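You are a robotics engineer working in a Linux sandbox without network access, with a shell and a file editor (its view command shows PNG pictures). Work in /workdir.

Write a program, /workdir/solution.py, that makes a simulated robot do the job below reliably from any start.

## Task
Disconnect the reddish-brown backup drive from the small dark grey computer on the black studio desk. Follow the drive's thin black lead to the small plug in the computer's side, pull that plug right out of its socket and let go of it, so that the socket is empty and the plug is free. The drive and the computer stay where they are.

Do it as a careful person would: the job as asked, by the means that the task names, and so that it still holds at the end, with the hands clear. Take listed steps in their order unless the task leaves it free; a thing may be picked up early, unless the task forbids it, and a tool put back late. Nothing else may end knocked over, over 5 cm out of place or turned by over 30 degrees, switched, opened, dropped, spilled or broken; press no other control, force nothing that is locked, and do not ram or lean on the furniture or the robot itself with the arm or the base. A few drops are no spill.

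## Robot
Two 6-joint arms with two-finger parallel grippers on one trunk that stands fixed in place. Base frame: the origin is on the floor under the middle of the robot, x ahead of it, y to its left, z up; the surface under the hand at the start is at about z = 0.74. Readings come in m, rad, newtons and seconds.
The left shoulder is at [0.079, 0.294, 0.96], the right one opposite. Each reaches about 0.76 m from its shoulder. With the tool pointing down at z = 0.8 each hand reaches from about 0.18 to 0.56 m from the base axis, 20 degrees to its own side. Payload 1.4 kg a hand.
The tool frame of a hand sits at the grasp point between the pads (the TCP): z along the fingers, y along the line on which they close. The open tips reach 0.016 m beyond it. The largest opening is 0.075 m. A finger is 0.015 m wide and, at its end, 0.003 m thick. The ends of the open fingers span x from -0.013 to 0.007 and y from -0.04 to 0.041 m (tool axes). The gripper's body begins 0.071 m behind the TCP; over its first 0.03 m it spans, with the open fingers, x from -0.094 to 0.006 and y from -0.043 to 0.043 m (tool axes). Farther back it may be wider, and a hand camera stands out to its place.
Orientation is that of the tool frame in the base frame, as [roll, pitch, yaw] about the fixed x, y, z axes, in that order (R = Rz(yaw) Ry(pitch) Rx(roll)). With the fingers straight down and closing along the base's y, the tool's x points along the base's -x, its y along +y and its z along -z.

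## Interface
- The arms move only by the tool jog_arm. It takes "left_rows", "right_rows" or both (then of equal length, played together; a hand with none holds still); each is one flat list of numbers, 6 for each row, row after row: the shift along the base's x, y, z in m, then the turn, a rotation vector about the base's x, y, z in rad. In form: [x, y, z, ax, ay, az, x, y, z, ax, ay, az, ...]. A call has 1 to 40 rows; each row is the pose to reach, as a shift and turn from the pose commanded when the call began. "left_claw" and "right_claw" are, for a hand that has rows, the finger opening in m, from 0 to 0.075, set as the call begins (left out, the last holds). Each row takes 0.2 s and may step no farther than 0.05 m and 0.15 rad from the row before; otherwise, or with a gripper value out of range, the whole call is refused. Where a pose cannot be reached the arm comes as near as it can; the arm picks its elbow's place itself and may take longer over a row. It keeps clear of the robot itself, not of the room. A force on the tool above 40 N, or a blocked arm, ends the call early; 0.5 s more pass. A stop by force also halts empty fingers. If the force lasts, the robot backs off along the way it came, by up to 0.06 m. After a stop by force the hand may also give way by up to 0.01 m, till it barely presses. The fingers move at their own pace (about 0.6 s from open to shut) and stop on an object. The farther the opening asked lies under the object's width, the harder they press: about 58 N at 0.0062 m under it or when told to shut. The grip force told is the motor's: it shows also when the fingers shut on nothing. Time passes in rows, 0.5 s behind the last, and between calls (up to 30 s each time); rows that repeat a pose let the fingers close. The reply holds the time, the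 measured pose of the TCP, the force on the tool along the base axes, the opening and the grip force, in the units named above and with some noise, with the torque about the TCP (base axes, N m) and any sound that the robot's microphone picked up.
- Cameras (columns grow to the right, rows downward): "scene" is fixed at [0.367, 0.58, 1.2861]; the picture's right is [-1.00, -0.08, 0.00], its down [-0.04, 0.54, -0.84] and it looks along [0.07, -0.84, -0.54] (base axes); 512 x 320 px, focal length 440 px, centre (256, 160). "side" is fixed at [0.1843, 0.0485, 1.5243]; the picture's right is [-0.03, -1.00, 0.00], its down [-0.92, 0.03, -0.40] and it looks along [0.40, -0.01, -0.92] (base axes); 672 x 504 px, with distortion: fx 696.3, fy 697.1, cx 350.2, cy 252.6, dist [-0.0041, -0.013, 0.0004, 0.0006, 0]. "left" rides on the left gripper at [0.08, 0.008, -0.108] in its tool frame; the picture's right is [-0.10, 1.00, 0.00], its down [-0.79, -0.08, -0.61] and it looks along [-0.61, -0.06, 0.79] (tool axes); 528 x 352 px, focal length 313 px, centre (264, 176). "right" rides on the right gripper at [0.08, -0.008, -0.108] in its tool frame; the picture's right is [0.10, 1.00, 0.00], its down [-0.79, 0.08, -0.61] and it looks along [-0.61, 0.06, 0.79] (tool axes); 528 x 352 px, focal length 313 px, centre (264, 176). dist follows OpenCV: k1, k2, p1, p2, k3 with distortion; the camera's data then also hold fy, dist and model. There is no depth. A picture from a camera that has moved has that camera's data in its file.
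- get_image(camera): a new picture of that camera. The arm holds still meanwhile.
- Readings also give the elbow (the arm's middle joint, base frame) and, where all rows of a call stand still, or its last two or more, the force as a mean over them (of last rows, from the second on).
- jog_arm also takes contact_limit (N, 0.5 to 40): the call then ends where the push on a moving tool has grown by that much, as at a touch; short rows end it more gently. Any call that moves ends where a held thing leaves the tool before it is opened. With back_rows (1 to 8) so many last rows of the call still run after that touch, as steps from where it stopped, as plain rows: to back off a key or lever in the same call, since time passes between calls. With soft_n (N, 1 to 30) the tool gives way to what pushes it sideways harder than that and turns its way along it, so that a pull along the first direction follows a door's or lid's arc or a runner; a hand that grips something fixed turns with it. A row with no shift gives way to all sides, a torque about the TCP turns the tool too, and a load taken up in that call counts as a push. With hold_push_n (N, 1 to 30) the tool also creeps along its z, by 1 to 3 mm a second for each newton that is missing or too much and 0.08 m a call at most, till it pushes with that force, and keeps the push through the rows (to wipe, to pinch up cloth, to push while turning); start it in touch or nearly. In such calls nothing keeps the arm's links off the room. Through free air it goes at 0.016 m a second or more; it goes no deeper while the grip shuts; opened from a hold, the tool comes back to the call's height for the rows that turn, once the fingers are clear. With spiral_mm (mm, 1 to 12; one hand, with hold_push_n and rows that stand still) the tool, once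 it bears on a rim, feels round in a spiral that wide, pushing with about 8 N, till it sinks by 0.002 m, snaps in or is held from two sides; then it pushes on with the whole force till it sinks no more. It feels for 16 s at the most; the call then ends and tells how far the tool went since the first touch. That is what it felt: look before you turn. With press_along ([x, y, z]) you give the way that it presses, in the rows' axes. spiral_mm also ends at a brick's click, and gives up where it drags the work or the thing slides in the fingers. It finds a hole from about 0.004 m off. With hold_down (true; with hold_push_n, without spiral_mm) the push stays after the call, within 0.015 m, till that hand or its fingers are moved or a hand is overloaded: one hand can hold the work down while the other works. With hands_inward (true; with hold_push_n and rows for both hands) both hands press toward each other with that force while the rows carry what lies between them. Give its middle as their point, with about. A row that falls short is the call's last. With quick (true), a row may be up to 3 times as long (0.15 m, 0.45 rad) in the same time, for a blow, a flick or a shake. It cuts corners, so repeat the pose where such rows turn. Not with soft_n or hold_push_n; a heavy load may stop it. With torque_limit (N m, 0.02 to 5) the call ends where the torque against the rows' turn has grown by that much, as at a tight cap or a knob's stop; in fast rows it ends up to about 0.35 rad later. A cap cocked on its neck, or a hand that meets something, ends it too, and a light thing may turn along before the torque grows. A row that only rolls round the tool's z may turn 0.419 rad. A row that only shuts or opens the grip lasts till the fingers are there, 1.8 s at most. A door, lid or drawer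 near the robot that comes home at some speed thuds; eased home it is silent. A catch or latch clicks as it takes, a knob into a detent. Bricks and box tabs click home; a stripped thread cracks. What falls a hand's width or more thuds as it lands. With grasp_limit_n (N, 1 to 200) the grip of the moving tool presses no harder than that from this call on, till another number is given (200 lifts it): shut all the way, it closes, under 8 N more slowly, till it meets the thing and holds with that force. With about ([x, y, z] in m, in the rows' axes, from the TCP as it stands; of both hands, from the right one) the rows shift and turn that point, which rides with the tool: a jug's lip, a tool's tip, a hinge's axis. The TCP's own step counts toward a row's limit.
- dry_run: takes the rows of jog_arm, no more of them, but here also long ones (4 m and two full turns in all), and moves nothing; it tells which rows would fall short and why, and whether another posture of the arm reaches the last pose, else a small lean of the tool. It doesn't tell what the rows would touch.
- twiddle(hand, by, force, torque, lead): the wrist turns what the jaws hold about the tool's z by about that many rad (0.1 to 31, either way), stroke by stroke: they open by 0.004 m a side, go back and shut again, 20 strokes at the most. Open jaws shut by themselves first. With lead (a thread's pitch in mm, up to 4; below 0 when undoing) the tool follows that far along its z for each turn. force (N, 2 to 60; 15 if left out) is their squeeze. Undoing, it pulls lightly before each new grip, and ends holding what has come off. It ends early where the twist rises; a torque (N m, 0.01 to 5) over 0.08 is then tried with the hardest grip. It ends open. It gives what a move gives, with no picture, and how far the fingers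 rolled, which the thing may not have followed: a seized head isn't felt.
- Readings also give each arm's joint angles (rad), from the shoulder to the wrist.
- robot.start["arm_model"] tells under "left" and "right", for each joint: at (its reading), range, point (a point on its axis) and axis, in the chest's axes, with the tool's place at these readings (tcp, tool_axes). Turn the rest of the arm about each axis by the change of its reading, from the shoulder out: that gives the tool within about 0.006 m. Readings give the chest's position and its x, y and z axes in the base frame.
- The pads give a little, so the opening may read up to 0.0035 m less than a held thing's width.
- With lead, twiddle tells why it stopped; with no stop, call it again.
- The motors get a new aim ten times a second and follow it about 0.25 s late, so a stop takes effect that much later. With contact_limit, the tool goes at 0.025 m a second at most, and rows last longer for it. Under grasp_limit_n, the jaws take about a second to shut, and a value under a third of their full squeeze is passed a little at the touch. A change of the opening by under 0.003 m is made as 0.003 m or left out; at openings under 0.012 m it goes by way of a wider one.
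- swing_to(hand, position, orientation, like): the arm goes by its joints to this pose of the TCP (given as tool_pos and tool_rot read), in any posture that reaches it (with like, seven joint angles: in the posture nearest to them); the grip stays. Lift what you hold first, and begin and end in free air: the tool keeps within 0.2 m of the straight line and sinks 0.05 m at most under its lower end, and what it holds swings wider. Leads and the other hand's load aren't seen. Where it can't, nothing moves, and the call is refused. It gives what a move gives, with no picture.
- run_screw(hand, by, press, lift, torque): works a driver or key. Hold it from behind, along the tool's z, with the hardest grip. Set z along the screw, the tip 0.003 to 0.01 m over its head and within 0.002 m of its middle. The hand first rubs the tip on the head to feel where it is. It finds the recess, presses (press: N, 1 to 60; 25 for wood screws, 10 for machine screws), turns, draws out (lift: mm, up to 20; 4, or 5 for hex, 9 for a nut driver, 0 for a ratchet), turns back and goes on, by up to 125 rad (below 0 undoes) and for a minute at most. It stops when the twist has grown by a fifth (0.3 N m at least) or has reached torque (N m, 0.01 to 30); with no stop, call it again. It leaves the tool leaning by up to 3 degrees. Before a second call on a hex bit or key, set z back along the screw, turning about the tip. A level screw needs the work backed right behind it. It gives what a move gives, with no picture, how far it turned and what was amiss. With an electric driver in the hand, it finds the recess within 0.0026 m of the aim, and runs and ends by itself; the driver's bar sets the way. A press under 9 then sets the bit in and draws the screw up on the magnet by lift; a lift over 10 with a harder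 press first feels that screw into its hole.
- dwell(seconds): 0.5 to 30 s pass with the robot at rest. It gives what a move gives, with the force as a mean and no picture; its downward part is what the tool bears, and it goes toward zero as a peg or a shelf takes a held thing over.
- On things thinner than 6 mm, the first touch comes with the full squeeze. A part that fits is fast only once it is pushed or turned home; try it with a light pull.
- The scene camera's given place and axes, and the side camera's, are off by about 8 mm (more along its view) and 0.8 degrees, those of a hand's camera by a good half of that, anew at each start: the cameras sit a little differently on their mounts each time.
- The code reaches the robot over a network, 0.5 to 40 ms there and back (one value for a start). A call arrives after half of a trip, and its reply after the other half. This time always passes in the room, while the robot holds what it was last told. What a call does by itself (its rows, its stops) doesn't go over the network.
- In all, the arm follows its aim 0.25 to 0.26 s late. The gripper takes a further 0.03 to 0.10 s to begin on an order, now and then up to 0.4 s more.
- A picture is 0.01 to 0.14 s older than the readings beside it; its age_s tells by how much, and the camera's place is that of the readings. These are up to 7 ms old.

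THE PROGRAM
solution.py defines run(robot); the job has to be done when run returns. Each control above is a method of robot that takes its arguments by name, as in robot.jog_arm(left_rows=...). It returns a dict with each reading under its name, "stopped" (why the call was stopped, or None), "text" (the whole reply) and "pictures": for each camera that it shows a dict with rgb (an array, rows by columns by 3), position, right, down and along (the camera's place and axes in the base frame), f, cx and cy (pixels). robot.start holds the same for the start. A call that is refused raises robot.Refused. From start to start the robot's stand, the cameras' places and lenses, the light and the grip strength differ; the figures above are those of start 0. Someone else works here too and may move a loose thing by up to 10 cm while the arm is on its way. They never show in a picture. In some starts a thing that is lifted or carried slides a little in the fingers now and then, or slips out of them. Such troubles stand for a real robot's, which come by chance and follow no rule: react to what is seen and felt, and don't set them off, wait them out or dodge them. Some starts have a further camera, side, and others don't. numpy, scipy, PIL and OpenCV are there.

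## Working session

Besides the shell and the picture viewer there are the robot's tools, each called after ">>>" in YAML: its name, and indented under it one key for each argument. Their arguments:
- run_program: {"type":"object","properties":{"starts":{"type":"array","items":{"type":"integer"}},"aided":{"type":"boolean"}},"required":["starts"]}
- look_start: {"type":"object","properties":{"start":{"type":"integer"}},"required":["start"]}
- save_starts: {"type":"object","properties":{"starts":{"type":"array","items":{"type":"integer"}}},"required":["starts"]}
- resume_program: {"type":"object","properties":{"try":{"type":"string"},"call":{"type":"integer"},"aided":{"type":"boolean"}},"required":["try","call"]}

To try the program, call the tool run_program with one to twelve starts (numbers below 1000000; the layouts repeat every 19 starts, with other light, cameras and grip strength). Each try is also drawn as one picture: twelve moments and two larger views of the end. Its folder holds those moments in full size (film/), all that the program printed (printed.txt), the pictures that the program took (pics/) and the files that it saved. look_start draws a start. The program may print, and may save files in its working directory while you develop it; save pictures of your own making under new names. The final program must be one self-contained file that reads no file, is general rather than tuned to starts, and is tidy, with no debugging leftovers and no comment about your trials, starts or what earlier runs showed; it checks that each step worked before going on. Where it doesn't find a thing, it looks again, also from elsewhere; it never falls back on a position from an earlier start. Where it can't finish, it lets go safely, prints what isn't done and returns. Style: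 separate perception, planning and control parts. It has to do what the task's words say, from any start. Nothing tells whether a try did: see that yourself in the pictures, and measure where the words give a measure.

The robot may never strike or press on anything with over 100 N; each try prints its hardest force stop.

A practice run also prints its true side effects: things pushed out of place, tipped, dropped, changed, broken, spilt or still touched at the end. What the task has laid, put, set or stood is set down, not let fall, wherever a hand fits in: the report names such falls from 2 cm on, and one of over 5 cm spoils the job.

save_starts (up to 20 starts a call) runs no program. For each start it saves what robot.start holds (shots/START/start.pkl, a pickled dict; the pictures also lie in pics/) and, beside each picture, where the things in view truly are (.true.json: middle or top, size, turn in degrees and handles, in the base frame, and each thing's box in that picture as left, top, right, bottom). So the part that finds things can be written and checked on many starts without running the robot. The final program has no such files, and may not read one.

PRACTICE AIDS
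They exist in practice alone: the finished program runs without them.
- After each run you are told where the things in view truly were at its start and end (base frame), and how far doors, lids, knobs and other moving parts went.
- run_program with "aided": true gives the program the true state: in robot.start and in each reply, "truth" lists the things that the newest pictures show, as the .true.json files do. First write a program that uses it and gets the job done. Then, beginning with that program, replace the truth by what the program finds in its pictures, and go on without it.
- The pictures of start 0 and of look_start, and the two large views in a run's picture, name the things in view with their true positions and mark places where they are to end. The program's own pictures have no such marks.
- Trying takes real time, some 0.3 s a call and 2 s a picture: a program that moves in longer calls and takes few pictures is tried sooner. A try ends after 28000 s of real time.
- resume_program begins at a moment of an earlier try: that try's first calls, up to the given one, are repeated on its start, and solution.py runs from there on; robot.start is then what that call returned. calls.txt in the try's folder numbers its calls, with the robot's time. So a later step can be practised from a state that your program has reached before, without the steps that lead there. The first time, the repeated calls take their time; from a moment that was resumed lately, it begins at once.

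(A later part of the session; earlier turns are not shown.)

```bash
cd /workdir && md5sum solution.py && wc -l solution.py && cat solution.py
```

```text
ab353d1a2d1bb1e80e934bb727648988  solution.py
764 solution.py
"""Pull the backup drive's plug out of the computer's side and leave it on the desk.

Perception  fits edge models of the drive, the computer, the plug and the fingers to pictures.
Planning    turns what was found into tool poses that the left arm can reach.
Control     moves the arm, checks every step and tries again where one did not work.

Lengths are in metres, angles in radians and forces in newtons.
"""
from dataclasses import dataclass

import cv2
import numpy as np
from scipy.optimize import least_squares
from scipy.spatial.transform import Rotation

DESK_Z = 0.74
COMPUTER_SIZE = np.array([0.200, 0.230, 0.115])
DRIVE_SIZE = np.array([0.060, 0.170, 0.115])
PLUG_SIZE = np.array([0.016, 0.030, 0.008])
BEZEL_DEPTH = 0.002
TONGUE_LENGTH = 0.012


class Trouble(Exception):
    """A step did not work."""


@dataclass
class Pose:
    """A rigid transform. Both parts may carry a leading batch axis."""
    rot: np.ndarray
    pos: np.ndarray

    def __matmul__(self, other):
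        return Pose(self.rot @ other.rot, (self.rot @ other.pos[..., None])[..., 0] + self.pos)

    def __getitem__(self, index):
        return Pose(self.rot[index], self.pos[index])

    def inverse(self):
        return Pose(self.rot.T, -self.rot.T @ self.pos)

    def apply(self, points):
        return points @ np.swapaxes(self.rot, -1, -2) + self.pos[..., None, :]

    def step_to(self, other):
        """Shift and rotation vector, in the parent's axes, that lead to the other pose."""
        return np.r_[other.pos - self.pos, Rotation.from_matrix(other.rot @ self.rot.T).as_rotvec()]

    def stepped(self, step):
        return Pose(turn(step[..., 3:]) @ self.rot, self.pos + step[..., :3])


def turn(rotation_vector):
    return Rotation.from_rotvec(rotation_vector).as_matrix()


def at(position):
    """The unturned pose at a position, or one for each of several."""
    position = np.asarray(position, float)
    return Pose(np.broadcast_to(np.eye(3), position.shape + (3,)), position)


def grid(*axes):
    return np.stack(np.meshgrid(*axes, indexing="ij"), -1).reshape(-1, len(axes))


def tool_pose(readings):
    return Pose(Rotation.from_euler("xyz", readings["left_tool_rot"]).as_matrix(),
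                np.array(readings["left_tool_pos"], float))


# ======================================================================================
# Perception
#
# The computer's frame lies at the foot of the middle of its socket side: x runs along
# that side, y points out of it and z up. The socket's frame has the same axes.
# ======================================================================================

SIDE_MIDDLE = COMPUTER_SIZE * (0, 0, 0.7)


class Picture:
    """A camera picture, with maps of its edges, bright spots and reddish-brown parts."""

    def __init__(self, data):
        axes = np.array([data["right"], data["down"], data["along"]], float).T
        self.camera = Pose(Rotation.from_matrix(axes).as_matrix(), np.array(data["position"], float))
        self.focal = np.array([data["f"], data.get("fy", data["f"])])
        self.centre = np.array([data["cx"], data["cy"]]) - 0.5
        self.radial = np.array(data.get("dist", [0.0, 0.0]))[:2]
        self.rgb = np.asarray(data["rgb"], np.float32)
        self.light = np.log(self.rgb.mean(axis=2) + 12)
        self.shown = np.ones(self.light.shape, np.float32)
        self.maps = {}

    def project(self, points):
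        """Pixels of points given in the camera's frame."""
        flat = points[..., :2] / np.maximum(points[..., 2:], 0.01)
        if self.radial.any():
            r2 = np.minimum((flat ** 2).sum(axis=-1, keepdims=True), 1.0)
            flat = flat * (1 + self.radial[0] * r2 + self.radial[1] * r2 ** 2)
        return (flat * self.focal + self.centre).astype(np.float32)

    def hide(self, points):
        """Leave out the part of the picture that these points (camera frame) enclose."""
        outline = cv2.convexHull(np.round(self.project(points)).astype(np.int32))
        cv2.fillConvexPoly(self.shown, outline, 0)
        cv2.polylines(self.shown, [outline], True, 0, 7)
        self.maps.clear()

    def edges(self, blur):
        """Edge direction as a double-angle vector, its length saturating above the grain."""
        if "edges" not in self.maps:
            smooth = blurred(self.light, 0.9)
            gx, gy = (cv2.Sobel(smooth, cv2.CV_32F, *order) for order in ((1, 0), (0, 1)))
            power = gx ** 2 + gy ** 2
            scale = self.shown / (power + 6 * np.median(power) + 1e-4)
            self.maps["edges"] = np.dstack([(gx ** 2 - gy ** 2) * scale, 2 * gx * gy * scale])
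        if ("edges", blur) not in self.maps:
            self.maps["edges", blur] = blurred(self.maps["edges"], blur)
        return self.maps["edges", blur]

    def spots(self, radius, blur):
        """How much each pixel looks like the middle of a bright spot of that radius."""
        key = ("spots", radius, blur)
        if key not in self.maps:
            smooth = blurred(self.light, radius)
            xx, yy, xy = (cv2.Sobel(smooth, cv2.CV_32F, *order) / 4 for order in ((2, 0), (0, 2), (1, 1)))
            peak = np.maximum(-(xx + yy) / 2 - np.hypot((xx - yy) / 2, xy), 0) * radius ** 2
            reach = 2 * int(blur) - 1
            peak = self.shown * peak / (peak + 0.08)
            self.maps[key] = blurred(cv2.dilate(peak, np.ones((max(reach, 1),) * 2)), blur)
        return self.maps[key]

    def reddish(self):
        """0 to 1: red over green without the yellow of wood or carpet, the colour cast removed."""
        colour = np.log(blurred(self.rgb, 1.5) + 6)
        dark = self.light < np.percentile(self.light, 60)
        red, blue = (colour[..., k] - colour[..., 1] for k in (0, 2))
        red, blue = red - np.median(red[dark]), blue - np.median(blue[dark])
        return np.clip((np.minimum(red, red + 1.5 * blue) - 0.04) / 0.07, 0, 1).astype(np.float32)


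def blurred(image, sigma):
    return cv2.GaussianBlur(image, (0, 0), sigma)


def sample(image, pixels):
    return cv2.remap(image, pixels, None, cv2.INTER_LINEAR, borderMode=cv2.BORDER_CONSTANT)


class Shape:
    """An edge model: weighted points on straight edges, and bright screw heads."""
    SCREW_RADIUS = 0.0022

    def __init__(self, edges, screws=(), screw_weight=0.0):
        """Each edge is (start, end, number of points, weight)."""
        self.edges, self.screw_weight = list(edges), screw_weight
        self.screws = np.array(screws, float).reshape(-1, 3)
        points, ways, weights = [], [], []
        for start, end, count, weight in self.edges:
            span = np.subtract(end, start)
            points.append(start + span * (np.arange(count)[:, None] + 0.5) / count)
            ways.append(np.tile(span / np.linalg.norm(span), (count, 1)))
            weights.append(np.full(count, weight / count))
        self.points, self.ways, self.weights = (np.concatenate(v) for v in (points, ways, weights))

    def joined(self, other, offset):
        moved = [(start + offset, end + offset, count, weight) for start, end, count, weight in other.edges]
        return Shape(self.edges + moved, self.screws, self.screw_weight)

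    def score(self, picture, poses, blur):
        """How well the shape fits the picture at each of these poses (camera frame), at most 1."""
        parts = [self._score(picture, poses[k:k + 4000], blur) for k in range(0, len(poses.pos), 4000)]
        return np.concatenate(parts) / (self.weights.sum() + self.screw_weight * len(self.screws))

    def _score(self, picture, poses, blur):
        pixels = picture.project(poses.apply(self.points))
        dx, dy = np.moveaxis(picture.project(poses.apply(self.points + 0.002 * self.ways)) - pixels, -1, 0)
        seen = sample(picture.edges(blur), pixels)
        match = (seen[..., 0] * (dy ** 2 - dx ** 2) - seen[..., 1] * 2 * dx * dy) / (dx ** 2 + dy ** 2 + 1e-3)
        total = match @ self.weights
        for screw in np.moveaxis(poses.apply(self.screws), 1, 0):
            radius = np.clip(picture.focal[0] * self.SCREW_RADIUS / np.median(screw[:, 2]), 1.5, 8)
            spots = picture.spots(round(2 * radius) / 2, blur)
            total += self.screw_weight * sample(spots, picture.project(screw)[:, None])[:, 0]
        return total


def computer_shape():
    """The socket side's outline (the case stands on feet), its two screws and the top's side edges."""
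    half, foot, top = COMPUTER_SIZE[0] / 2 - 0.0005, 0.0053, COMPUTER_SIZE[2] - 0.001
    edges = [((-half, -0.001, top), (half, -0.001, top), 30, 3.0),
             ((-half, -0.001, foot), (half, -0.001, foot), 24, 1.5)]
    for x in (-half, half):
        edges += [((x, -0.001, foot + 0.003), (x, -0.001, top - 0.004), 14, 1.5),
                  ((x, -0.005, top), (x, -COMPUTER_SIZE[1] / 2, top), 14, 1.0)]
    return Shape(edges, [(x, 0.001, 0.1064) for x in (-0.085, 0.085)], screw_weight=2.0)


def body_edges():
    """The outline of the seated plug's top face, in the socket's frame."""
    half, rear, top = PLUG_SIZE * (0.45, 1, 0.5) + (0, BEZEL_DEPTH + 0.0008, 0)
    sides = [((x, 2 * BEZEL_DEPTH, top), (x, rear, top), 10, 1.5) for x in (-half, half)]
    return sides + [((-half, rear, top), (half, rear, top), 6, 1.0)]


def seated_plug_shape():
    """The plug's body and the top of the socket's bezel."""
    half, top = 0.45 * PLUG_SIZE[0], PLUG_SIZE[2] / 2 + 0.001
    return Shape(body_edges() + [((-half, 0.0, top), (half, 0.0, top), 8, 1.0)])


def free_plug_shape():
    """The plug's body and its metal tongue, which shows once it is out."""
    half, top, root, tip = 0.006, 0.0023, BEZEL_DEPTH, BEZEL_DEPTH - TONGUE_LENGTH
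    tongue = [((x, tip, top), (x, root, top), 6, 1.0) for x in (-half, half)]
    tongue += [((-half, y, z), (half, y, z), 6, 1.5) for y, z in ((tip, top), (root, PLUG_SIZE[2] / 2))]
    return Shape(body_edges() + tongue)


def finger_corners(opening):
    """For each finger, the corners that the hand camera sees, in the tool's frame."""
    corners = 0.001 * np.array([
        (5.6, -0.2, 13.8), (6.2, 2.1, 13.9), (6.1, 7.4, -13.9), (6.1, 23.0, -51.7), (5.4, -0.3, 4.6),
        (6.3, 4.0, -60.1), (-6.6, 0.1, 15.7), (-32.4, 0.4, -17.8), (5.2, 3.1, -55.6), (-6.3, 3.4, -55.8)])
    return [(corners + (0, opening / 2, 0)) * (1, side, 1) for side in (-1, 1)]


def finger_shape(opening):
    edges = ((0, 1, 3, 0.7), (1, 2, 10, 1.0), (2, 3, 14, 1.0), (4, 5, 14, 1.0),
             (0, 6, 5, 0.7), (6, 7, 12, 1.0), (8, 9, 6, 0.5))
    return Shape((corners[a], corners[b], count, weight)
                 for corners in finger_corners(opening) for a, b, count, weight in edges)


def fit(picture, shape, guess, pivot, spread, seeds=6000):
    """The pose (camera frame) near the guess at which the shape fits best, and its score.

    The shape is shifted, and turned about the pivot, by about spread (six standard
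    deviations in the camera's axes). The best random poses then climb on ever sharper maps.
    """
    rng = np.random.default_rng(0)
    about = guess @ at(pivot)
    size = np.sqrt(((shape.points - pivot) ** 2).sum(axis=1).mean())
    pixel = about.pos[2] / picture.focal[0]
    stride = pixel * np.array([1, 1, about.pos[2] / size, 2 / size, 2 / size, 1 / size])

    def poses(steps):
        return about.stepped(steps) @ at(-pivot)

    def merit(steps, blur):
        return shape.score(picture, poses(steps), blur) - 0.004 * ((steps / spread) ** 2).sum(axis=1)

    steps = rng.normal(size=(seeds, 6)) * spread
    for blur, keep, rounds in ((4.0, 40, 5), (2.0, 10, 6), (1.0, 3, 10)):
        steps = steps[np.argsort(-merit(steps, blur))[:keep]]
        for k in range(rounds):
            reach = np.minimum(stride * blur * 0.78 ** k, spread / 2)
            tries = steps[:, None] + rng.normal(size=(keep, 1000 // keep, 6)) * reach
            tries[:, 0] = steps
            steps = tries[np.arange(keep), merit(tries.reshape(-1, 6), blur).reshape(keep, -1).argmax(axis=1)]
    best = poses(steps[[merit(steps, 1.0).argmax()]])
    return best[0], float(shape.score(picture, best, 1.0)[0])


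def level_poses(places, height):
    """Upright poses at that height for rows of (x, y, yaw)."""
    return Pose(turn(places[:, 2:] * (0, 0, 1)), np.c_[places[:, :2], np.full(len(places), height)])


def find_drives(pictures):
    """Yield the likeliest places (x, y) of a drive at the computer's height, and how reddish each looks."""
    places = grid(np.arange(0.25, 0.85, 0.015), np.arange(-0.55, 0.35, 0.015), np.radians([-30, -15, 0, 15, 30]))
    poses = level_poses(places, DESK_Z + COMPUTER_SIZE[2] + DRIVE_SIZE[2] / 2)
    body = grid([-0.35, 0.35], [-0.42, -0.14, 0.14, 0.42], [-0.4, 0, 0.4]) * DRIVE_SIZE
    total = np.zeros(len(places))
    for picture in pictures:
        pixels = picture.project((picture.camera.inverse() @ poses).apply(body))
        total += sample(picture.reddish(), pixels).mean(axis=1)
    for _ in range(3):
        place = places[total.argmax(), :2]
        yield place, total.max() / len(pictures)
        total[np.linalg.norm(places[:, :2] - place, axis=1) < 0.13] = 0


def fit_computer(picture, drive):
    """The pose (base frame) of the computer that carries the drive, and its score."""
    shape = computer_shape()
    offsets = grid(np.arange(-0.10, 0.101, 0.007), np.arange(0.05, 0.201, 0.007), np.radians(np.arange(-40, 41, 4)))
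    poses = level_poses(offsets + np.r_[drive, 0], DESK_Z)
    seen = picture.camera.inverse() @ poses
    guess = seen[shape.score(picture, seen, 2.0).argmax()]
    pose, score = fit(picture, shape, guess, SIDE_MIDDLE, np.array([0.006, 0.006, 0.012, 0.02, 0.02, 0.02]), 1000)
    return picture.camera @ pose, score


@dataclass
class Sighting:
    """The computer's upright pose (base frame), the drive's place (x, y) on it, and a score for the two."""
    computer: Pose
    drive: np.ndarray
    score: float


def find_computer(pictures):
    """The best sighting of a computer under a reddish-brown drive in these pictures."""
    sightings = []
    for drive, reddish in find_drives(pictures):
        for picture in pictures:
            pose, score = fit_computer(picture, drive)
            yaw = np.arctan2(pose.rot[1, 0], pose.rot[0, 0])
            computer = level_poses(np.array([[*pose.pos[:2], yaw]]), DESK_Z)[0]
            drive_on_it = (drive - computer.pos[:2]) @ computer.rot[:2, :2]
            sightings.append(Sighting(computer, drive_on_it, score + 0.3 * reddish))
    return max(sightings, key=lambda sighting: sighting.score)


@dataclass
class View:
    """A hand-camera picture and the computer's pose in that camera's frame."""
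    picture: Picture
    computer: Pose

    def scores(self, shape, places):
        return shape.score(self.picture, self.computer @ at(places), 1.0)


def find_socket(views):
    """The place on the computer that has a plug in it by all these views, and its score."""
    places = grid(np.arange(-0.085, 0.085, 0.001), [0.0], np.arange(0.012, 0.100, 0.001))
< truncated lines 336-411 >
...(0, np.pi, 0)), place) for place in places]


def hand_pose(position, lean_degrees, yaw_degrees=0.0):
    fingers_down = np.array([[0.0, -1, 0], [-1, 0, 0], [0, 0, -1]])
    lean, yaw = np.radians([lean_degrees, yaw_degrees])
    return Pose(turn((0, 0, yaw)) @ turn((-lean, 0, 0)) @ fingers_down, np.asarray(position, float))


def viewpoints():
    """Poses from which the hand camera sees the whole socket side, the best first."""
    return [hand_pose((-0.03, 0.105, 0.150), 60, -6), hand_pose((0.01, 0.120, 0.145), 62, -6),
            hand_pose((-0.06, 0.095, 0.165), 54, 4)]


def approach_poses(socket):
    return [hand_pose(socket + (0, 0.062, 0.070), 45), hand_pose(socket + (0, 0.037, 0.034), 38)]


def grasp_pose(socket):
    """Fingertips on the plug's narrow sides, short of the case and only just below the plug."""
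    return hand_pose(socket + (0, BEZEL_DEPTH + 0.7 * PLUG_SIZE[1], 0.008), 35)


def set_down_pose(socket, drive):
    """Just over the desk, close to the case and towards the drive, where the lead has the most slack."""
    side = np.sign(drive[0] - socket[0])
    return hand_pose((socket[0] + 0.04 * side, 0.054, FINGER_DROP + DESK_CLEARANCE), 24, -12 * side)


def shift_along(frame, shift):
    """The step (base axes) for a shift that is given in the frame's axes."""
    return np.r_[frame.rot @ shift, np.zeros(3)]


def even_steps(step, pace):
    """Ever longer shares of the step, at most pace apart."""
    count = int(np.ceil(max(np.linalg.norm(step[:3]) / pace, np.linalg.norm(step[3:]) / (4 * pace), 1)))
    return np.arange(1, count + 1)[:, None] / count * step


def rows_for(route, pace):
    """Rows for jog_arm that follow the route (steps from its start) and pause at its end."""
    rows = [np.zeros(6)]
    for step in route:
        rows.extend(rows[-1] + even_steps(step - rows[-1], pace))
    return np.ravel(rows[1:] + rows[-1:]).tolist()


class Kinematics:
    """The left arm's joint chain."""
    LIMIT_MARGINS = np.array([0.06, 0.06, 0.55, 0.15, 0.06, 0.06])
    MISS_WEIGHTS = np.repeat([1.0, 0.02], 3)
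    HAND_GAP = 0.15

    def __init__(self, start):
        model = start["arm_model"]["left"]
        limits = np.array(model["range"])
        self.moving = limits[:, 1] > limits[:, 0]
        self.limits = limits[self.moving].T + (self.LIMIT_MARGINS, -self.LIMIT_MARGINS)
        self.zero, self.points, self.axes = (np.array(model[key])[self.moving] for key in ("at", "point", "axis"))
        self.chest = Pose(np.array(start["chest axes"]).T, np.array(start["chest position"]))
        self.tool = Pose(np.array(model["tool_axes"]).T, np.array(model["tcp"]))

    def pose(self, angles):
        pose = self.chest
        for point, rot in zip(self.points, turn(self.axes * (angles - self.zero)[:, None])):
            pose = pose @ Pose(rot, point - rot @ point)
        return pose @ self.tool

    def miss(self, angles, goal):
        return self.pose(angles).step_to(goal) * self.MISS_WEIGHTS

    def route(self, readings, goal):
        """Steps along the straight way to the goal, turned as little as keeps every joint off its limits."""
        start, other_hand = tool_pose(readings), np.array(readings["right_tool_pos"])
        gap = min(self.HAND_GAP, 0.9 * np.linalg.norm(start.pos - other_hand))
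        angles = np.clip(np.array(readings["left_joint angles"])[self.moving], *self.limits)
        steps = []
        for step in even_steps(start.step_to(goal), 0.06):
            wanted = start.stepped(step)
            if np.linalg.norm(wanted.pos - other_hand) < gap:
                raise Trouble("the other hand is in the way")
            angles = least_squares(self.miss, angles, bounds=self.limits, args=(wanted,)).x
            nearest = self.pose(angles)
            if np.linalg.norm(nearest.pos - wanted.pos) > 0.005:
                raise Trouble("the arm cannot reach that far")
            steps.append(start.step_to(Pose(nearest.rot, wanted.pos)))
        return np.array(steps)


# ======================================================================================
# Control
# ======================================================================================

FAST, SLOW, CREEP = 0.03, 0.012, 0.004


class Arm:
    """The left arm. Its joints are soft, so it is steered by its readings.

    strain sums what was commanded but not followed; it grows when something holds the hand back.
    """
    STRAIN_LIMIT = 0.045

    def __init__(self, robot):
        self.robot, self.readings = robot, robot.start
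        self.kinematics = Kinematics(robot.start)
        self.clear_strain()

    @property
    def pose(self):
        return tool_pose(self.readings)

    @property
    def opening(self):
        return self.readings["left_opening"]

    def clear_strain(self):
        self.strain = np.zeros(6)

    def follow(self, route, pace):
        before = self.pose
        self.readings = self.robot.jog_arm(left_rows=rows_for(route, pace))
        if self.readings["stopped"]:
            self.clear_strain()
            raise Trouble(f"the arm was stopped ({self.readings['stopped']})")
        self.strain = self.strain + route[-1] - before.step_to(self.pose)

    def jog(self, step, pace):
        self.follow([step], pace)

    def reach(self, goal, tolerance, pace):
        """Go through free air to the goal, making up for the joints' friction."""
        self.clear_strain()
        for _ in range(6):
            route = self.kinematics.route(self.readings, goal)
            if np.abs(route[-1, :3]).max() < tolerance and np.linalg.norm(route[-1, 3:]) < 0.06:
                return
            self.follow(route, pace)
            if np.linalg.norm(self.strain[:3]) > self.STRAIN_LIMIT:
                raise Trouble("the hand does not follow")

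    def aim_at(self, goal, pace):
        """Command the goal and no more, so that the hand cannot jump past it when a load goes."""
        self.jog(self.kinematics.route(self.readings, goal)[-1] - self.strain, pace)

    def set_fingers(self, opening):
        self.readings = self.robot.jog_arm(left_rows=[0.0] * 6 * 5, left_claw=opening)


class Unplugging:
    """The job's steps. Each raises Trouble where it did not work."""
    LEAST_SCORES = {"computer": 0.38, "side": 0.54, "plug": 0.35, "tracking": 0.22, "tongue": 0.35}
    PLAIN_SIGHTING = 0.50
    SEARCH_SPREAD = np.array([0.025, 0.025, 0.02, 0.07, 0.07, 0.07])
    TRACK_SPREAD = np.repeat([0.005, 0.02], 3)
    HELD_SPREAD = np.array([0.002, 0.006, 0.004, 0.08, 0.05, 0.03])
    PULL_STEP, PULL_STEPS = 0.007, 18

    def __init__(self, robot):
        self.robot = robot
        self.arm = Arm(robot)
        self.camera = HandCamera(robot.start)
        self.fixed_cameras = [name for name in ("scene", "side") if name in robot.start["pictures"]]
        self.strictness = 1.0
        self.bearing = self.drive = self.socket = self.seated_view = None
        self.close_in = self.has_gripped = False

    @property
    def hand(self):
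        return self.bearing.hand(self.arm.pose)

    def go(self, hand, tolerance, pace):
        self.arm.reach(self.bearing.reading(hand), tolerance, pace)

    def shoot(self, camera):
        return self.robot.get_image(camera=camera)["pictures"][camera]

    def look(self):
        return self.camera.take_in(self.shoot("left"), self.arm.opening)

    def seen(self, thing, score):
        return score > self.strictness * self.LEAST_SCORES[thing]

    def take_bearing(self, computer):
        """From the computer's pose in the hand camera's frame."""
        hand = computer.inverse() @ self.camera.tool
        self.bearing = Bearing.from_close_by(self.bearing.computer.rot, self.arm.pose, hand)

    def expected_computer(self):
        return self.camera.tool @ self.hand.inverse()

    def sight_computer(self):
        return find_computer([Picture(self.shoot(name)) for name in self.fixed_cameras])

    def locate(self):
        """Find the drive and the computer under it. While they show only faintly, move the hand and look again."""
        best = self.sight_computer()
        for rest in rest_poses():
            if best.score < self.PLAIN_SIGHTING:
                self.arm.reach(rest, 0.02, FAST)
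                best = max(best, self.sight_computer(), key=lambda sighting: sighting.score)
        if not self.seen("computer", best.score):
            raise Trouble("the computer with the drive on it was not found")
        self.bearing, self.drive = Bearing(best.computer, at((0, 0, 0))), best.drive

    def views_of_side(self):
        """Yield a view from each viewpoint that shows the socket side."""
        for viewpoint in viewpoints():
            self.go(viewpoint, 0.008, FAST)
            if self.arm.opening < WIDE_OPENING - 0.005:
                self.arm.set_fingers(WIDE_OPENING)
            picture = self.look()
            computer, score = fit(picture, computer_shape(), self.expected_computer(), SIDE_MIDDLE,
                                  self.SEARCH_SPREAD, seeds=20000)
            if self.seen("side", score):
                self.take_bearing(computer)
                yield View(picture, computer)

    def find_plug(self):
        for view in self.views_of_side():
            socket, score = find_socket([view])
            if self.seen("plug", score):
                self.socket, self.seated_view = socket, view
                return
        raise Trouble("no plug was found in the computer's side")

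    def socket_is_empty(self):
        for view in self.views_of_side():
            return plug_in_socket(view, self.socket) < plug_in_socket(self.seated_view, self.socket) / 2
        raise Trouble("the socket could not be seen")

    def track(self, shape):
        """Take a new bearing from close by, on this part of the computer. Gives the view."""
        for _ in range(2):
            picture = self.look()
            computer, score = fit(picture, shape, self.expected_computer(), self.socket, self.TRACK_SPREAD)
            if self.seen("tracking", score):
                self.take_bearing(computer)
                return View(picture, computer)
        raise Trouble("the computer is no longer where it was seen")

    def approach(self):
        """Bring the open fingers close over the plug. The looks on the way refine the socket's place."""
        self.arm.set_fingers(NARROW_OPENING)
        self.close_in = True
        views = [self.seated_view]
        for waypoint in approach_poses(self.socket):
            self.go(waypoint, 0.005, SLOW)
            views.append(self.track(computer_shape()))
        socket, score = find_socket(views)
        if not self.seen("plug", score) or np.linalg.norm(socket - self.socket) > 0.012:
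            raise Trouble("the plug is not where it was first seen")
        self.socket = socket

    def straddle(self):
        """Bring the open fingers to either side of the plug."""
        grasp = grasp_pose(self.socket)
        for _ in range(3):
            self.go(grasp, 0.002, SLOW)
            self.track(computer_shape().joined(seated_plug_shape(), self.socket))
            if np.abs(self.hand.pos - grasp.pos).max() < 0.003:
                return
        raise Trouble("the fingers could not be placed at the plug")

    def check_grip(self):
        if abs(self.arm.opening - PLUG_SIZE[0]) > 0.0045:
            raise Trouble("the plug is not between the fingers")

    def grip(self):
        """Shut the fingers on the plug. Gives its pose in the tool's frame, midway between them."""
        seated = self.hand.inverse() @ at(self.socket)
        self.arm.set_fingers(0.0)
        self.arm.clear_strain()
        self.check_grip()
        self.has_gripped = True
        return Pose(seated.rot, seated.pos * (1, 0, 1))

    def tongue_is_clear(self, held):
        plug, score = fit(self.look(), free_plug_shape(), self.camera.tool @ held, np.zeros(3), self.HELD_SPREAD)
        tip = self.expected_computer().inverse() @ plug @ at((0, BEZEL_DEPTH - TONGUE_LENGTH, 0))
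        return self.seen("tongue", score) and tip.pos[1] > BEZEL_DEPTH + 0.005

    def pull(self, held):
        """Pull straight back, a little harder each time, until the plug is seen or felt to be right out."""
        gripped_at = self.hand.pos[1]
        for _ in range(self.PULL_STEPS):
            self.arm.jog(shift_along(self.bearing.computer, (0, self.PULL_STEP, 0)), CREEP)
            self.check_grip()
            travel = self.hand.pos[1] - gripped_at
            if travel > 1.5 * TONGUE_LENGTH and self.tongue_is_clear(held):
                return
            if travel > PLUG_SIZE[1] + TONGUE_LENGTH:
                return
        raise Trouble("the plug does not come out under a firm pull")

    def set_down(self):
        """Lower the plug to the desk, as far as its lead allows."""
        goal = set_down_pose(self.socket, self.drive)
        self.arm.aim_at(self.bearing.reading(goal), CREEP)
        if self.hand.pos[2] > goal.pos[2] + 0.025:
            raise Trouble("the plug could not be lowered")

    def let_go(self):
        """Open the fingers and lift them off the plug and its lead."""
        self.arm.set_fingers(NARROW_OPENING)
        if self.arm.opening < NARROW_OPENING - 0.008:
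            raise Trouble("the fingers did not open")
        height = self.hand.pos[2]
        self.arm.jog(shift_along(self.bearing.computer, (0, 0.015, 0.07)), SLOW)
        if self.hand.pos[2] < height + 0.02:
            raise Trouble("the hand did not come up")
        self.close_in = False

    def withdraw(self):
        """Leave the hand empty and clear of everything."""
        if self.close_in:
            self.arm.jog(-self.arm.strain, SLOW)
            self.let_go()
        self.arm.reach(rest_poses()[0], 0.02, FAST)

    def attempt(self, number):
        """Do the job, or what is left of it. Later attempts accept fainter sightings."""
        self.strictness = max(1.0 - 0.15 * number, 0.7)
        self.locate()
        if self.has_gripped and self.socket_is_empty():
            return
        self.find_plug()
        self.approach()
        self.straddle()
        self.pull(self.grip())
        self.set_down()
        self.let_go()
        if not self.socket_is_empty():
            raise Trouble("the plug is still in its socket")


def succeeded(robot, step, *arguments):
    try:
        step(*arguments)
    except (Trouble, robot.Refused) as trouble:
        print(f"Trouble: {trouble}.")
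        return False
    return True


def run(robot):
    job = Unplugging(robot)
    for number in range(5):
        unplugged = succeeded(robot, job.attempt, number)
        clear = any(succeeded(robot, job.withdraw) for _ in range(3))
        if unplugged or not clear:
            break
    print("The socket is empty and the plug is free." if unplugged else "Not done: the plug was not seen to be out.")
    if not clear:
        print("Not done: the hand could not be moved clear.")
```

>>> run_program:
  starts: [300,301,302,303,304,305,306,307,308,309,310,311]
  aided: false

```text
start 300: the program ran to its end; ended at 42 s after 28 calls; force stops 0; side effects: none; picture: runs/019_start300/film.png
truly, at the start (base frame, m): backup drive plug middle [0.485, -0.018, 0.79], turned 81.0 degrees; typing key j middle [0.316, 0.134, 0.753], slid to -0.0 (shut 0.0, open 0.002); typing key m middle [0.296, 0.128, 0.753], slid to -0.0 (shut 0.0, open 0.002); typing key n middle [0.296, 0.149, 0.753], slid to -0.0 (shut 0.0, open 0.002); typing key h middle [0.316, 0.155, 0.753], slid to -0.0 (shut 0.0, open 0.002); typing key k middle [0.316, 0.112, 0.753], slid to -0.0 (shut 0.0, open 0.002); typing key u middle [0.336, 0.14, 0.753], slid to -0.0 (shut 0.0, open 0.002); typing key comma middle [0.296, 0.106, 0.753], slid to -0.0 (shut 0.0, open 0.002); typing key b middle [0.296, 0.171, 0.753], slid to -0.0 (shut 0.0, open 0.002); typing key i middle [0.336, 0.118, 0.753], slid to -0.0 (shut 0.0, open 0.002); typing key y middle [0.336, 0.161, 0.753], slid to -0.0 (shut 0.0, open 0.002); space bar middle [0.275, 0.16, 0.753], slid to -0.0 (shut 0.0, open 0.003); typing key g middle [0.316, 0.177, 0.753], slid to -0.0 (shut 0.0, open 0.002);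 typing key l middle [0.316, 0.091, 0.753], slid to -0.0 (shut 0.0, open 0.002); typing key seven middle [0.356, 0.146, 0.753], slid to -0.0 (shut 0.0, open 0.002); typing key o middle [0.336, 0.097, 0.753], slid to -0.0 (shut 0.0, open 0.002)
truly, at the end (base frame, m): backup drive plug middle [0.526, -0.001, 0.748], turned 147.0 degrees; typing key c middle [0.296, 0.214, 0.753], slid to -0.0 (shut 0.0, open 0.002); typing key x middle [0.296, 0.235, 0.753], slid to -0.0 (shut 0.0, open 0.002); typing key v middle [0.296, 0.192, 0.753], slid to -0.0 (shut 0.0, open 0.002); typing key d middle [0.316, 0.22, 0.753], slid to -0.0 (shut 0.0, open 0.002); typing key f middle [0.316, 0.198, 0.753], slid to -0.0 (shut 0.0, open 0.002); typing key z middle [0.296, 0.257, 0.753], slid to -0.0 (shut 0.0, open 0.002); typing key b middle [0.296, 0.171, 0.753], slid to -0.0 (shut 0.0, open 0.002); typing key s middle [0.316, 0.241, 0.753], slid to -0.0 (shut 0.0, open 0.002); space bar middle [0.275, 0.16, 0.753], slid to -0.0 (shut 0.0, open 0.003); typing key g middle [0.316, 0.177, 0.753], slid to -0.0 (shut 0.0, open 0.002); typing key r middle [0.336, 0.204, 0.753], slid to -0.0 (shut 0.0, open 0.002); typing key e middle [0.336, 0.226, 0.753], slid to -0.0 (shut 0.0, open 0.002); typing key a middle [0.316, 0.263, 0.753], slid to -0.0 (shut 0.0, open 0.002); typing key n middle [0.296, 0.149, 0.753], slid to -0.0 (shut 0.0, open 0.002); typing key t middle [0.336, 0.183, 0.753], slid to -0.0 (shut 0.0, open 0.002)
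truly, parts that move: typing key j slides from 0 (shut) to 2 (open) mm: -0 at the start, -0 to -0 on the way, -0 at the end; typing key m slides from 0 (shut) to 2 (open) mm: -0 at the start, -0 to -0 on the way, -0 at the end; typing key n slides from 0 (shut) to 2 (open) mm: -0 at the start, -0 to -0 on the way, -0 at the end; typing key h slides from 0 (shut) to 2 (open) mm: -0 at the start, -0 to -0 on the way, -0 at the end; typing key k slides from 0 (shut) to 2 (open) mm: -0 at the start, -0 to -0 on the way, -0 at the end; typing key u slides from 0 (shut) to 2 (open) mm: -0 at the start, -0 to -0 on the way, -0 at the end; typing key comma slides from 0 (shut) to 2 (open) mm: -0 at the start, -0 to -0 on the way, -0 at the end; typing key b slides from 0 (shut) to 2 (open) mm: -0 at the start, -0 to -0 on the way, -0 at the end
The socket is empty and the plug is free.

start 301: the program ran to its end; ended at 45 s after 29 calls; force stops 0; side effects: none; picture: runs/019_start301/film.png
truly, at the start (base frame, m): backup drive plug middle [0.485, -0.018, 0.79], turned 81.0 degrees; typing key full stop middle [0.296, 0.085, 0.753], slid to -0.0 (shut 0.0, open 0.002); typing key comma middle [0.296, 0.106, 0.753], slid to -0.0 (shut 0.0, open 0.002); typing key solidus middle [0.296, 0.063, 0.753], slid to -0.0 (shut 0.0, open 0.002); typing key m middle [0.296, 0.128, 0.753], slid to -0.0 (shut 0.0, open 0.002); typing key l middle [0.316, 0.091, 0.753], slid to -0.0 (shut 0.0, open 0.002); typing key semicolon middle [0.316, 0.069, 0.753], slid to -0.0 (shut 0.0, open 0.002); typing key k middle [0.316, 0.112, 0.753], slid to -0.0 (shut 0.0, open 0.002); backup start button middle [0.526, -0.22, 0.889], slid to -0.0 (shut 0.0, open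 0.003); space bar middle [0.275, 0.16, 0.753], slid to -0.0 (shut 0.0, open 0.003); typing key n middle [0.296, 0.149, 0.753], slid to -0.0 (shut 0.0, open 0.002); typing key j middle [0.316, 0.134, 0.753], slid to -0.0 (shut 0.0, open 0.002); typing key o middle [0.336, 0.097, 0.753], slid to -0.0 (shut 0.0, open 0.002); typing key p middle [0.336, 0.075, 0.753], slid to -0.0 (shut 0.0, open 0.002); typing key i middle [0.336, 0.118, 0.753], slid to -0.0 (shut 0.0, open 0.002); typing key h middle [0.316, 0.155, 0.753], slid to -0.0 (shut 0.0, open 0.002)
truly, at the end (base frame, m): backup drive plug middle [0.529, -0.002, 0.748], turned 151.0 degrees; typing key c middle [0.296, 0.214, 0.753], slid to -0.0 (shut 0.0, open 0.002); typing key v middle [0.296, 0.192, 0.753], slid to -0.0 (shut 0.0, open 0.002); typing key x middle [0.296, 0.235, 0.753], slid to -0.0 (shut 0.0, open 0.002); typing key b middle [0.296, 0.171, 0.753], slid to -0.0 (shut 0.0, open 0.002); typing key f middle [0.316, 0.198, 0.753], slid to -0.0 (shut 0.0, open 0.002); space bar middle [0.275, 0.16, 0.753], slid to -0.0 (shut 0.0, open 0.003); typing key d middle [0.316, 0.22, 0.753], slid to -0.0 (shut 0.0, open 0.002); typing key g middle [0.316, 0.177, 0.753], slid to -0.0 (shut 0.0, open 0.002); typing key z middle [0.296, 0.257, 0.753], slid to -0.0 (shut 0.0, open 0.002); typing key s middle [0.316, 0.241, 0.753], slid to -0.0 (shut 0.0, open 0.002); typing key n middle [0.296, 0.149, 0.753], slid to -0.0 (shut 0.0, open 0.002); typing key r middle [0.336, 0.204, 0.753], slid to -0.0 (shut 0.0, open 0.002); typing key e middle [0.336, 0.226, 0.753], slid to -0.0 (shut 0.0, open 0.002); typing key h middle [0.316, 0.155, 0.753], slid to -0.0 (shut 0.0, open 0.002); typing key t middle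 [0.336, 0.183, 0.753], slid to -0.0 (shut 0.0, open 0.002)
truly, parts that move: typing key full stop slides from 0 (shut) to 2 (open) mm: -0 at the start, -0 to -0 on the way, -0 at the end; typing key comma slides from 0 (shut) to 2 (open) mm: -0 at the start, -0 to -0 on the way, -0 at the end; typing key solidus slides from 0 (shut) to 2 (open) mm: -0 at the start, -0 to -0 on the way, -0 at the end; typing key m slides from 0 (shut) to 2 (open) mm: -0 at the start, -0 to -0 on the way, -0 at the end; typing key l slides from 0 (shut) to 2 (open) mm: -0 at the start, -0 to -0 on the way, -0 at the end; typing key semicolon slides from 0 (shut) to 2 (open) mm: -0 at the start, -0 to -0 on the way, -0 at the end; typing key k slides from 0 (shut) to 2 (open) mm: -0 at the start, -0 to -0 on the way, -0 at the end; backup start button slides from 0 (shut) to 3 (open) mm: -0 at the start, -0 to -0 on the way, -0 at the end
The socket is empty and the plug is free.

start 302: the program ran to its end; ended at 43 s after 28 calls; force stops 0; side effects: none; picture: runs/019_start302/film.png
truly, at the start (base frame, m): backup drive plug middle [0.485, -0.018, 0.79], turned 81.0 degrees; backup start button middle [0.526, -0.22, 0.889], slid to -0.0 (shut 0.0, open 0.003); backup drive middle [0.56, -0.17, 0.912], turned -90.0 degrees; computer middle [0.52, -0.15, 0.797], turned -90.0 degrees; typing key m middle [0.296, 0.128, 0.753], slid to -0.0 (shut 0.0, open 0.002); typing key j middle [0.316, 0.134, 0.753], slid to -0.0 (shut 0.0, open 0.002); typing key k middle [0.316, 0.112, 0.753], slid to -0.0 (shut 0.0, open 0.002); typing key comma middle [0.296, 0.106, 0.753], slid to -0.0 (shut 0.0, open 0.002); typing key i middle [0.336, 0.118, 0.753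], slid to -0.0 (shut 0.0, open 0.002); typing key n middle [0.296, 0.149, 0.753], slid to -0.0 (shut 0.0, open 0.002); typing key u middle [0.336, 0.14, 0.753], slid to -0.0 (shut 0.0, open 0.002); typing key h middle [0.316, 0.155, 0.753], slid to -0.0 (shut 0.0, open 0.002); typing key l middle [0.316, 0.091, 0.753], slid to -0.0 (shut 0.0, open 0.002); typing key o middle [0.336, 0.097, 0.753], slid to -0.0 (shut 0.0, open 0.002); typing key full stop middle [0.296, 0.085, 0.753], slid to -0.0 (shut 0.0, open 0.002); lock key middle [0.35, -0.045, 0.753], slid to -0.0 (shut 0.0, open 0.003)
truly, at the end (base frame, m): backup drive plug middle [0.527, -0.003, 0.748], turned 150.0 degrees; backup start button middle [0.526, -0.22, 0.889], slid to -0.0 (shut 0.0, open 0.003); backup drive middle [0.56, -0.17, 0.912], turned -90.0 degrees; computer middle [0.52, -0.15, 0.797], turned -90.0 degrees; lock key middle [0.35, -0.045, 0.753], slid to -0.0 (shut 0.0, open 0.003); typing key c middle [0.296, 0.214, 0.753], slid to -0.0 (shut 0.0, open 0.002); typing key v middle [0.296, 0.192, 0.753], slid to -0.0 (shut 0.0, open 0.002); trackpad middle [0.318, -0.275, 0.744], turned -93.0 degrees; typing key x middle [0.296, 0.235, 0.753], slid to -0.0 (shut 0.0, open 0.002); typing key b middle [0.296, 0.171, 0.753], slid to -0.0 (shut 0.0, open 0.002); typing key f middle [0.316, 0.198, 0.753], slid to -0.0 (shut 0.0, open 0.002); typing key d middle [0.316, 0.22, 0.753], slid to -0.0 (shut 0.0, open 0.002); space bar middle [0.275, 0.16, 0.753], slid to -0.0 (shut 0.0, open 0.003); typing key g middle [0.316, 0.177, 0.753], slid to -0.0 (shut 0.0, open 0.002); typing key z middle [0.296, 0.257, 0.753], slid to -0.0 (shut 0.0, open 0.002); typing key s middle [0.316, 0.241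, 0.753], slid to -0.0 (shut 0.0, open 0.002)
truly, parts that move: backup start button slides from 0 (shut) to 3 (open) mm: -0 at the start, -0 to -0 on the way, -0 at the end; typing key m slides from 0 (shut) to 2 (open) mm: -0 at the start, -0 to -0 on the way, -0 at the end; typing key j slides from 0 (shut) to 2 (open) mm: -0 at the start, -0 to -0 on the way, -0 at the end; typing key k slides from 0 (shut) to 2 (open) mm: -0 at the start, -0 to -0 on the way, -0 at the end; typing key comma slides from 0 (shut) to 2 (open) mm: -0 at the start, -0 to -0 on the way, -0 at the end; typing key i slides from 0 (shut) to 2 (open) mm: -0 at the start, -0 to -0 on the way, -0 at the end; typing key n slides from 0 (shut) to 2 (open) mm: -0 at the start, -0 to -0 on the way, -0 at the end; typing key u slides from 0 (shut) to 2 (open) mm: -0 at the start, -0 to -0 on the way, -0 at the end
The socket is empty and the plug is free.

start 303: the program ran to its end; ended at 43 s after 28 calls; force stops 0; side effects: none; picture: runs/019_start303/film.png
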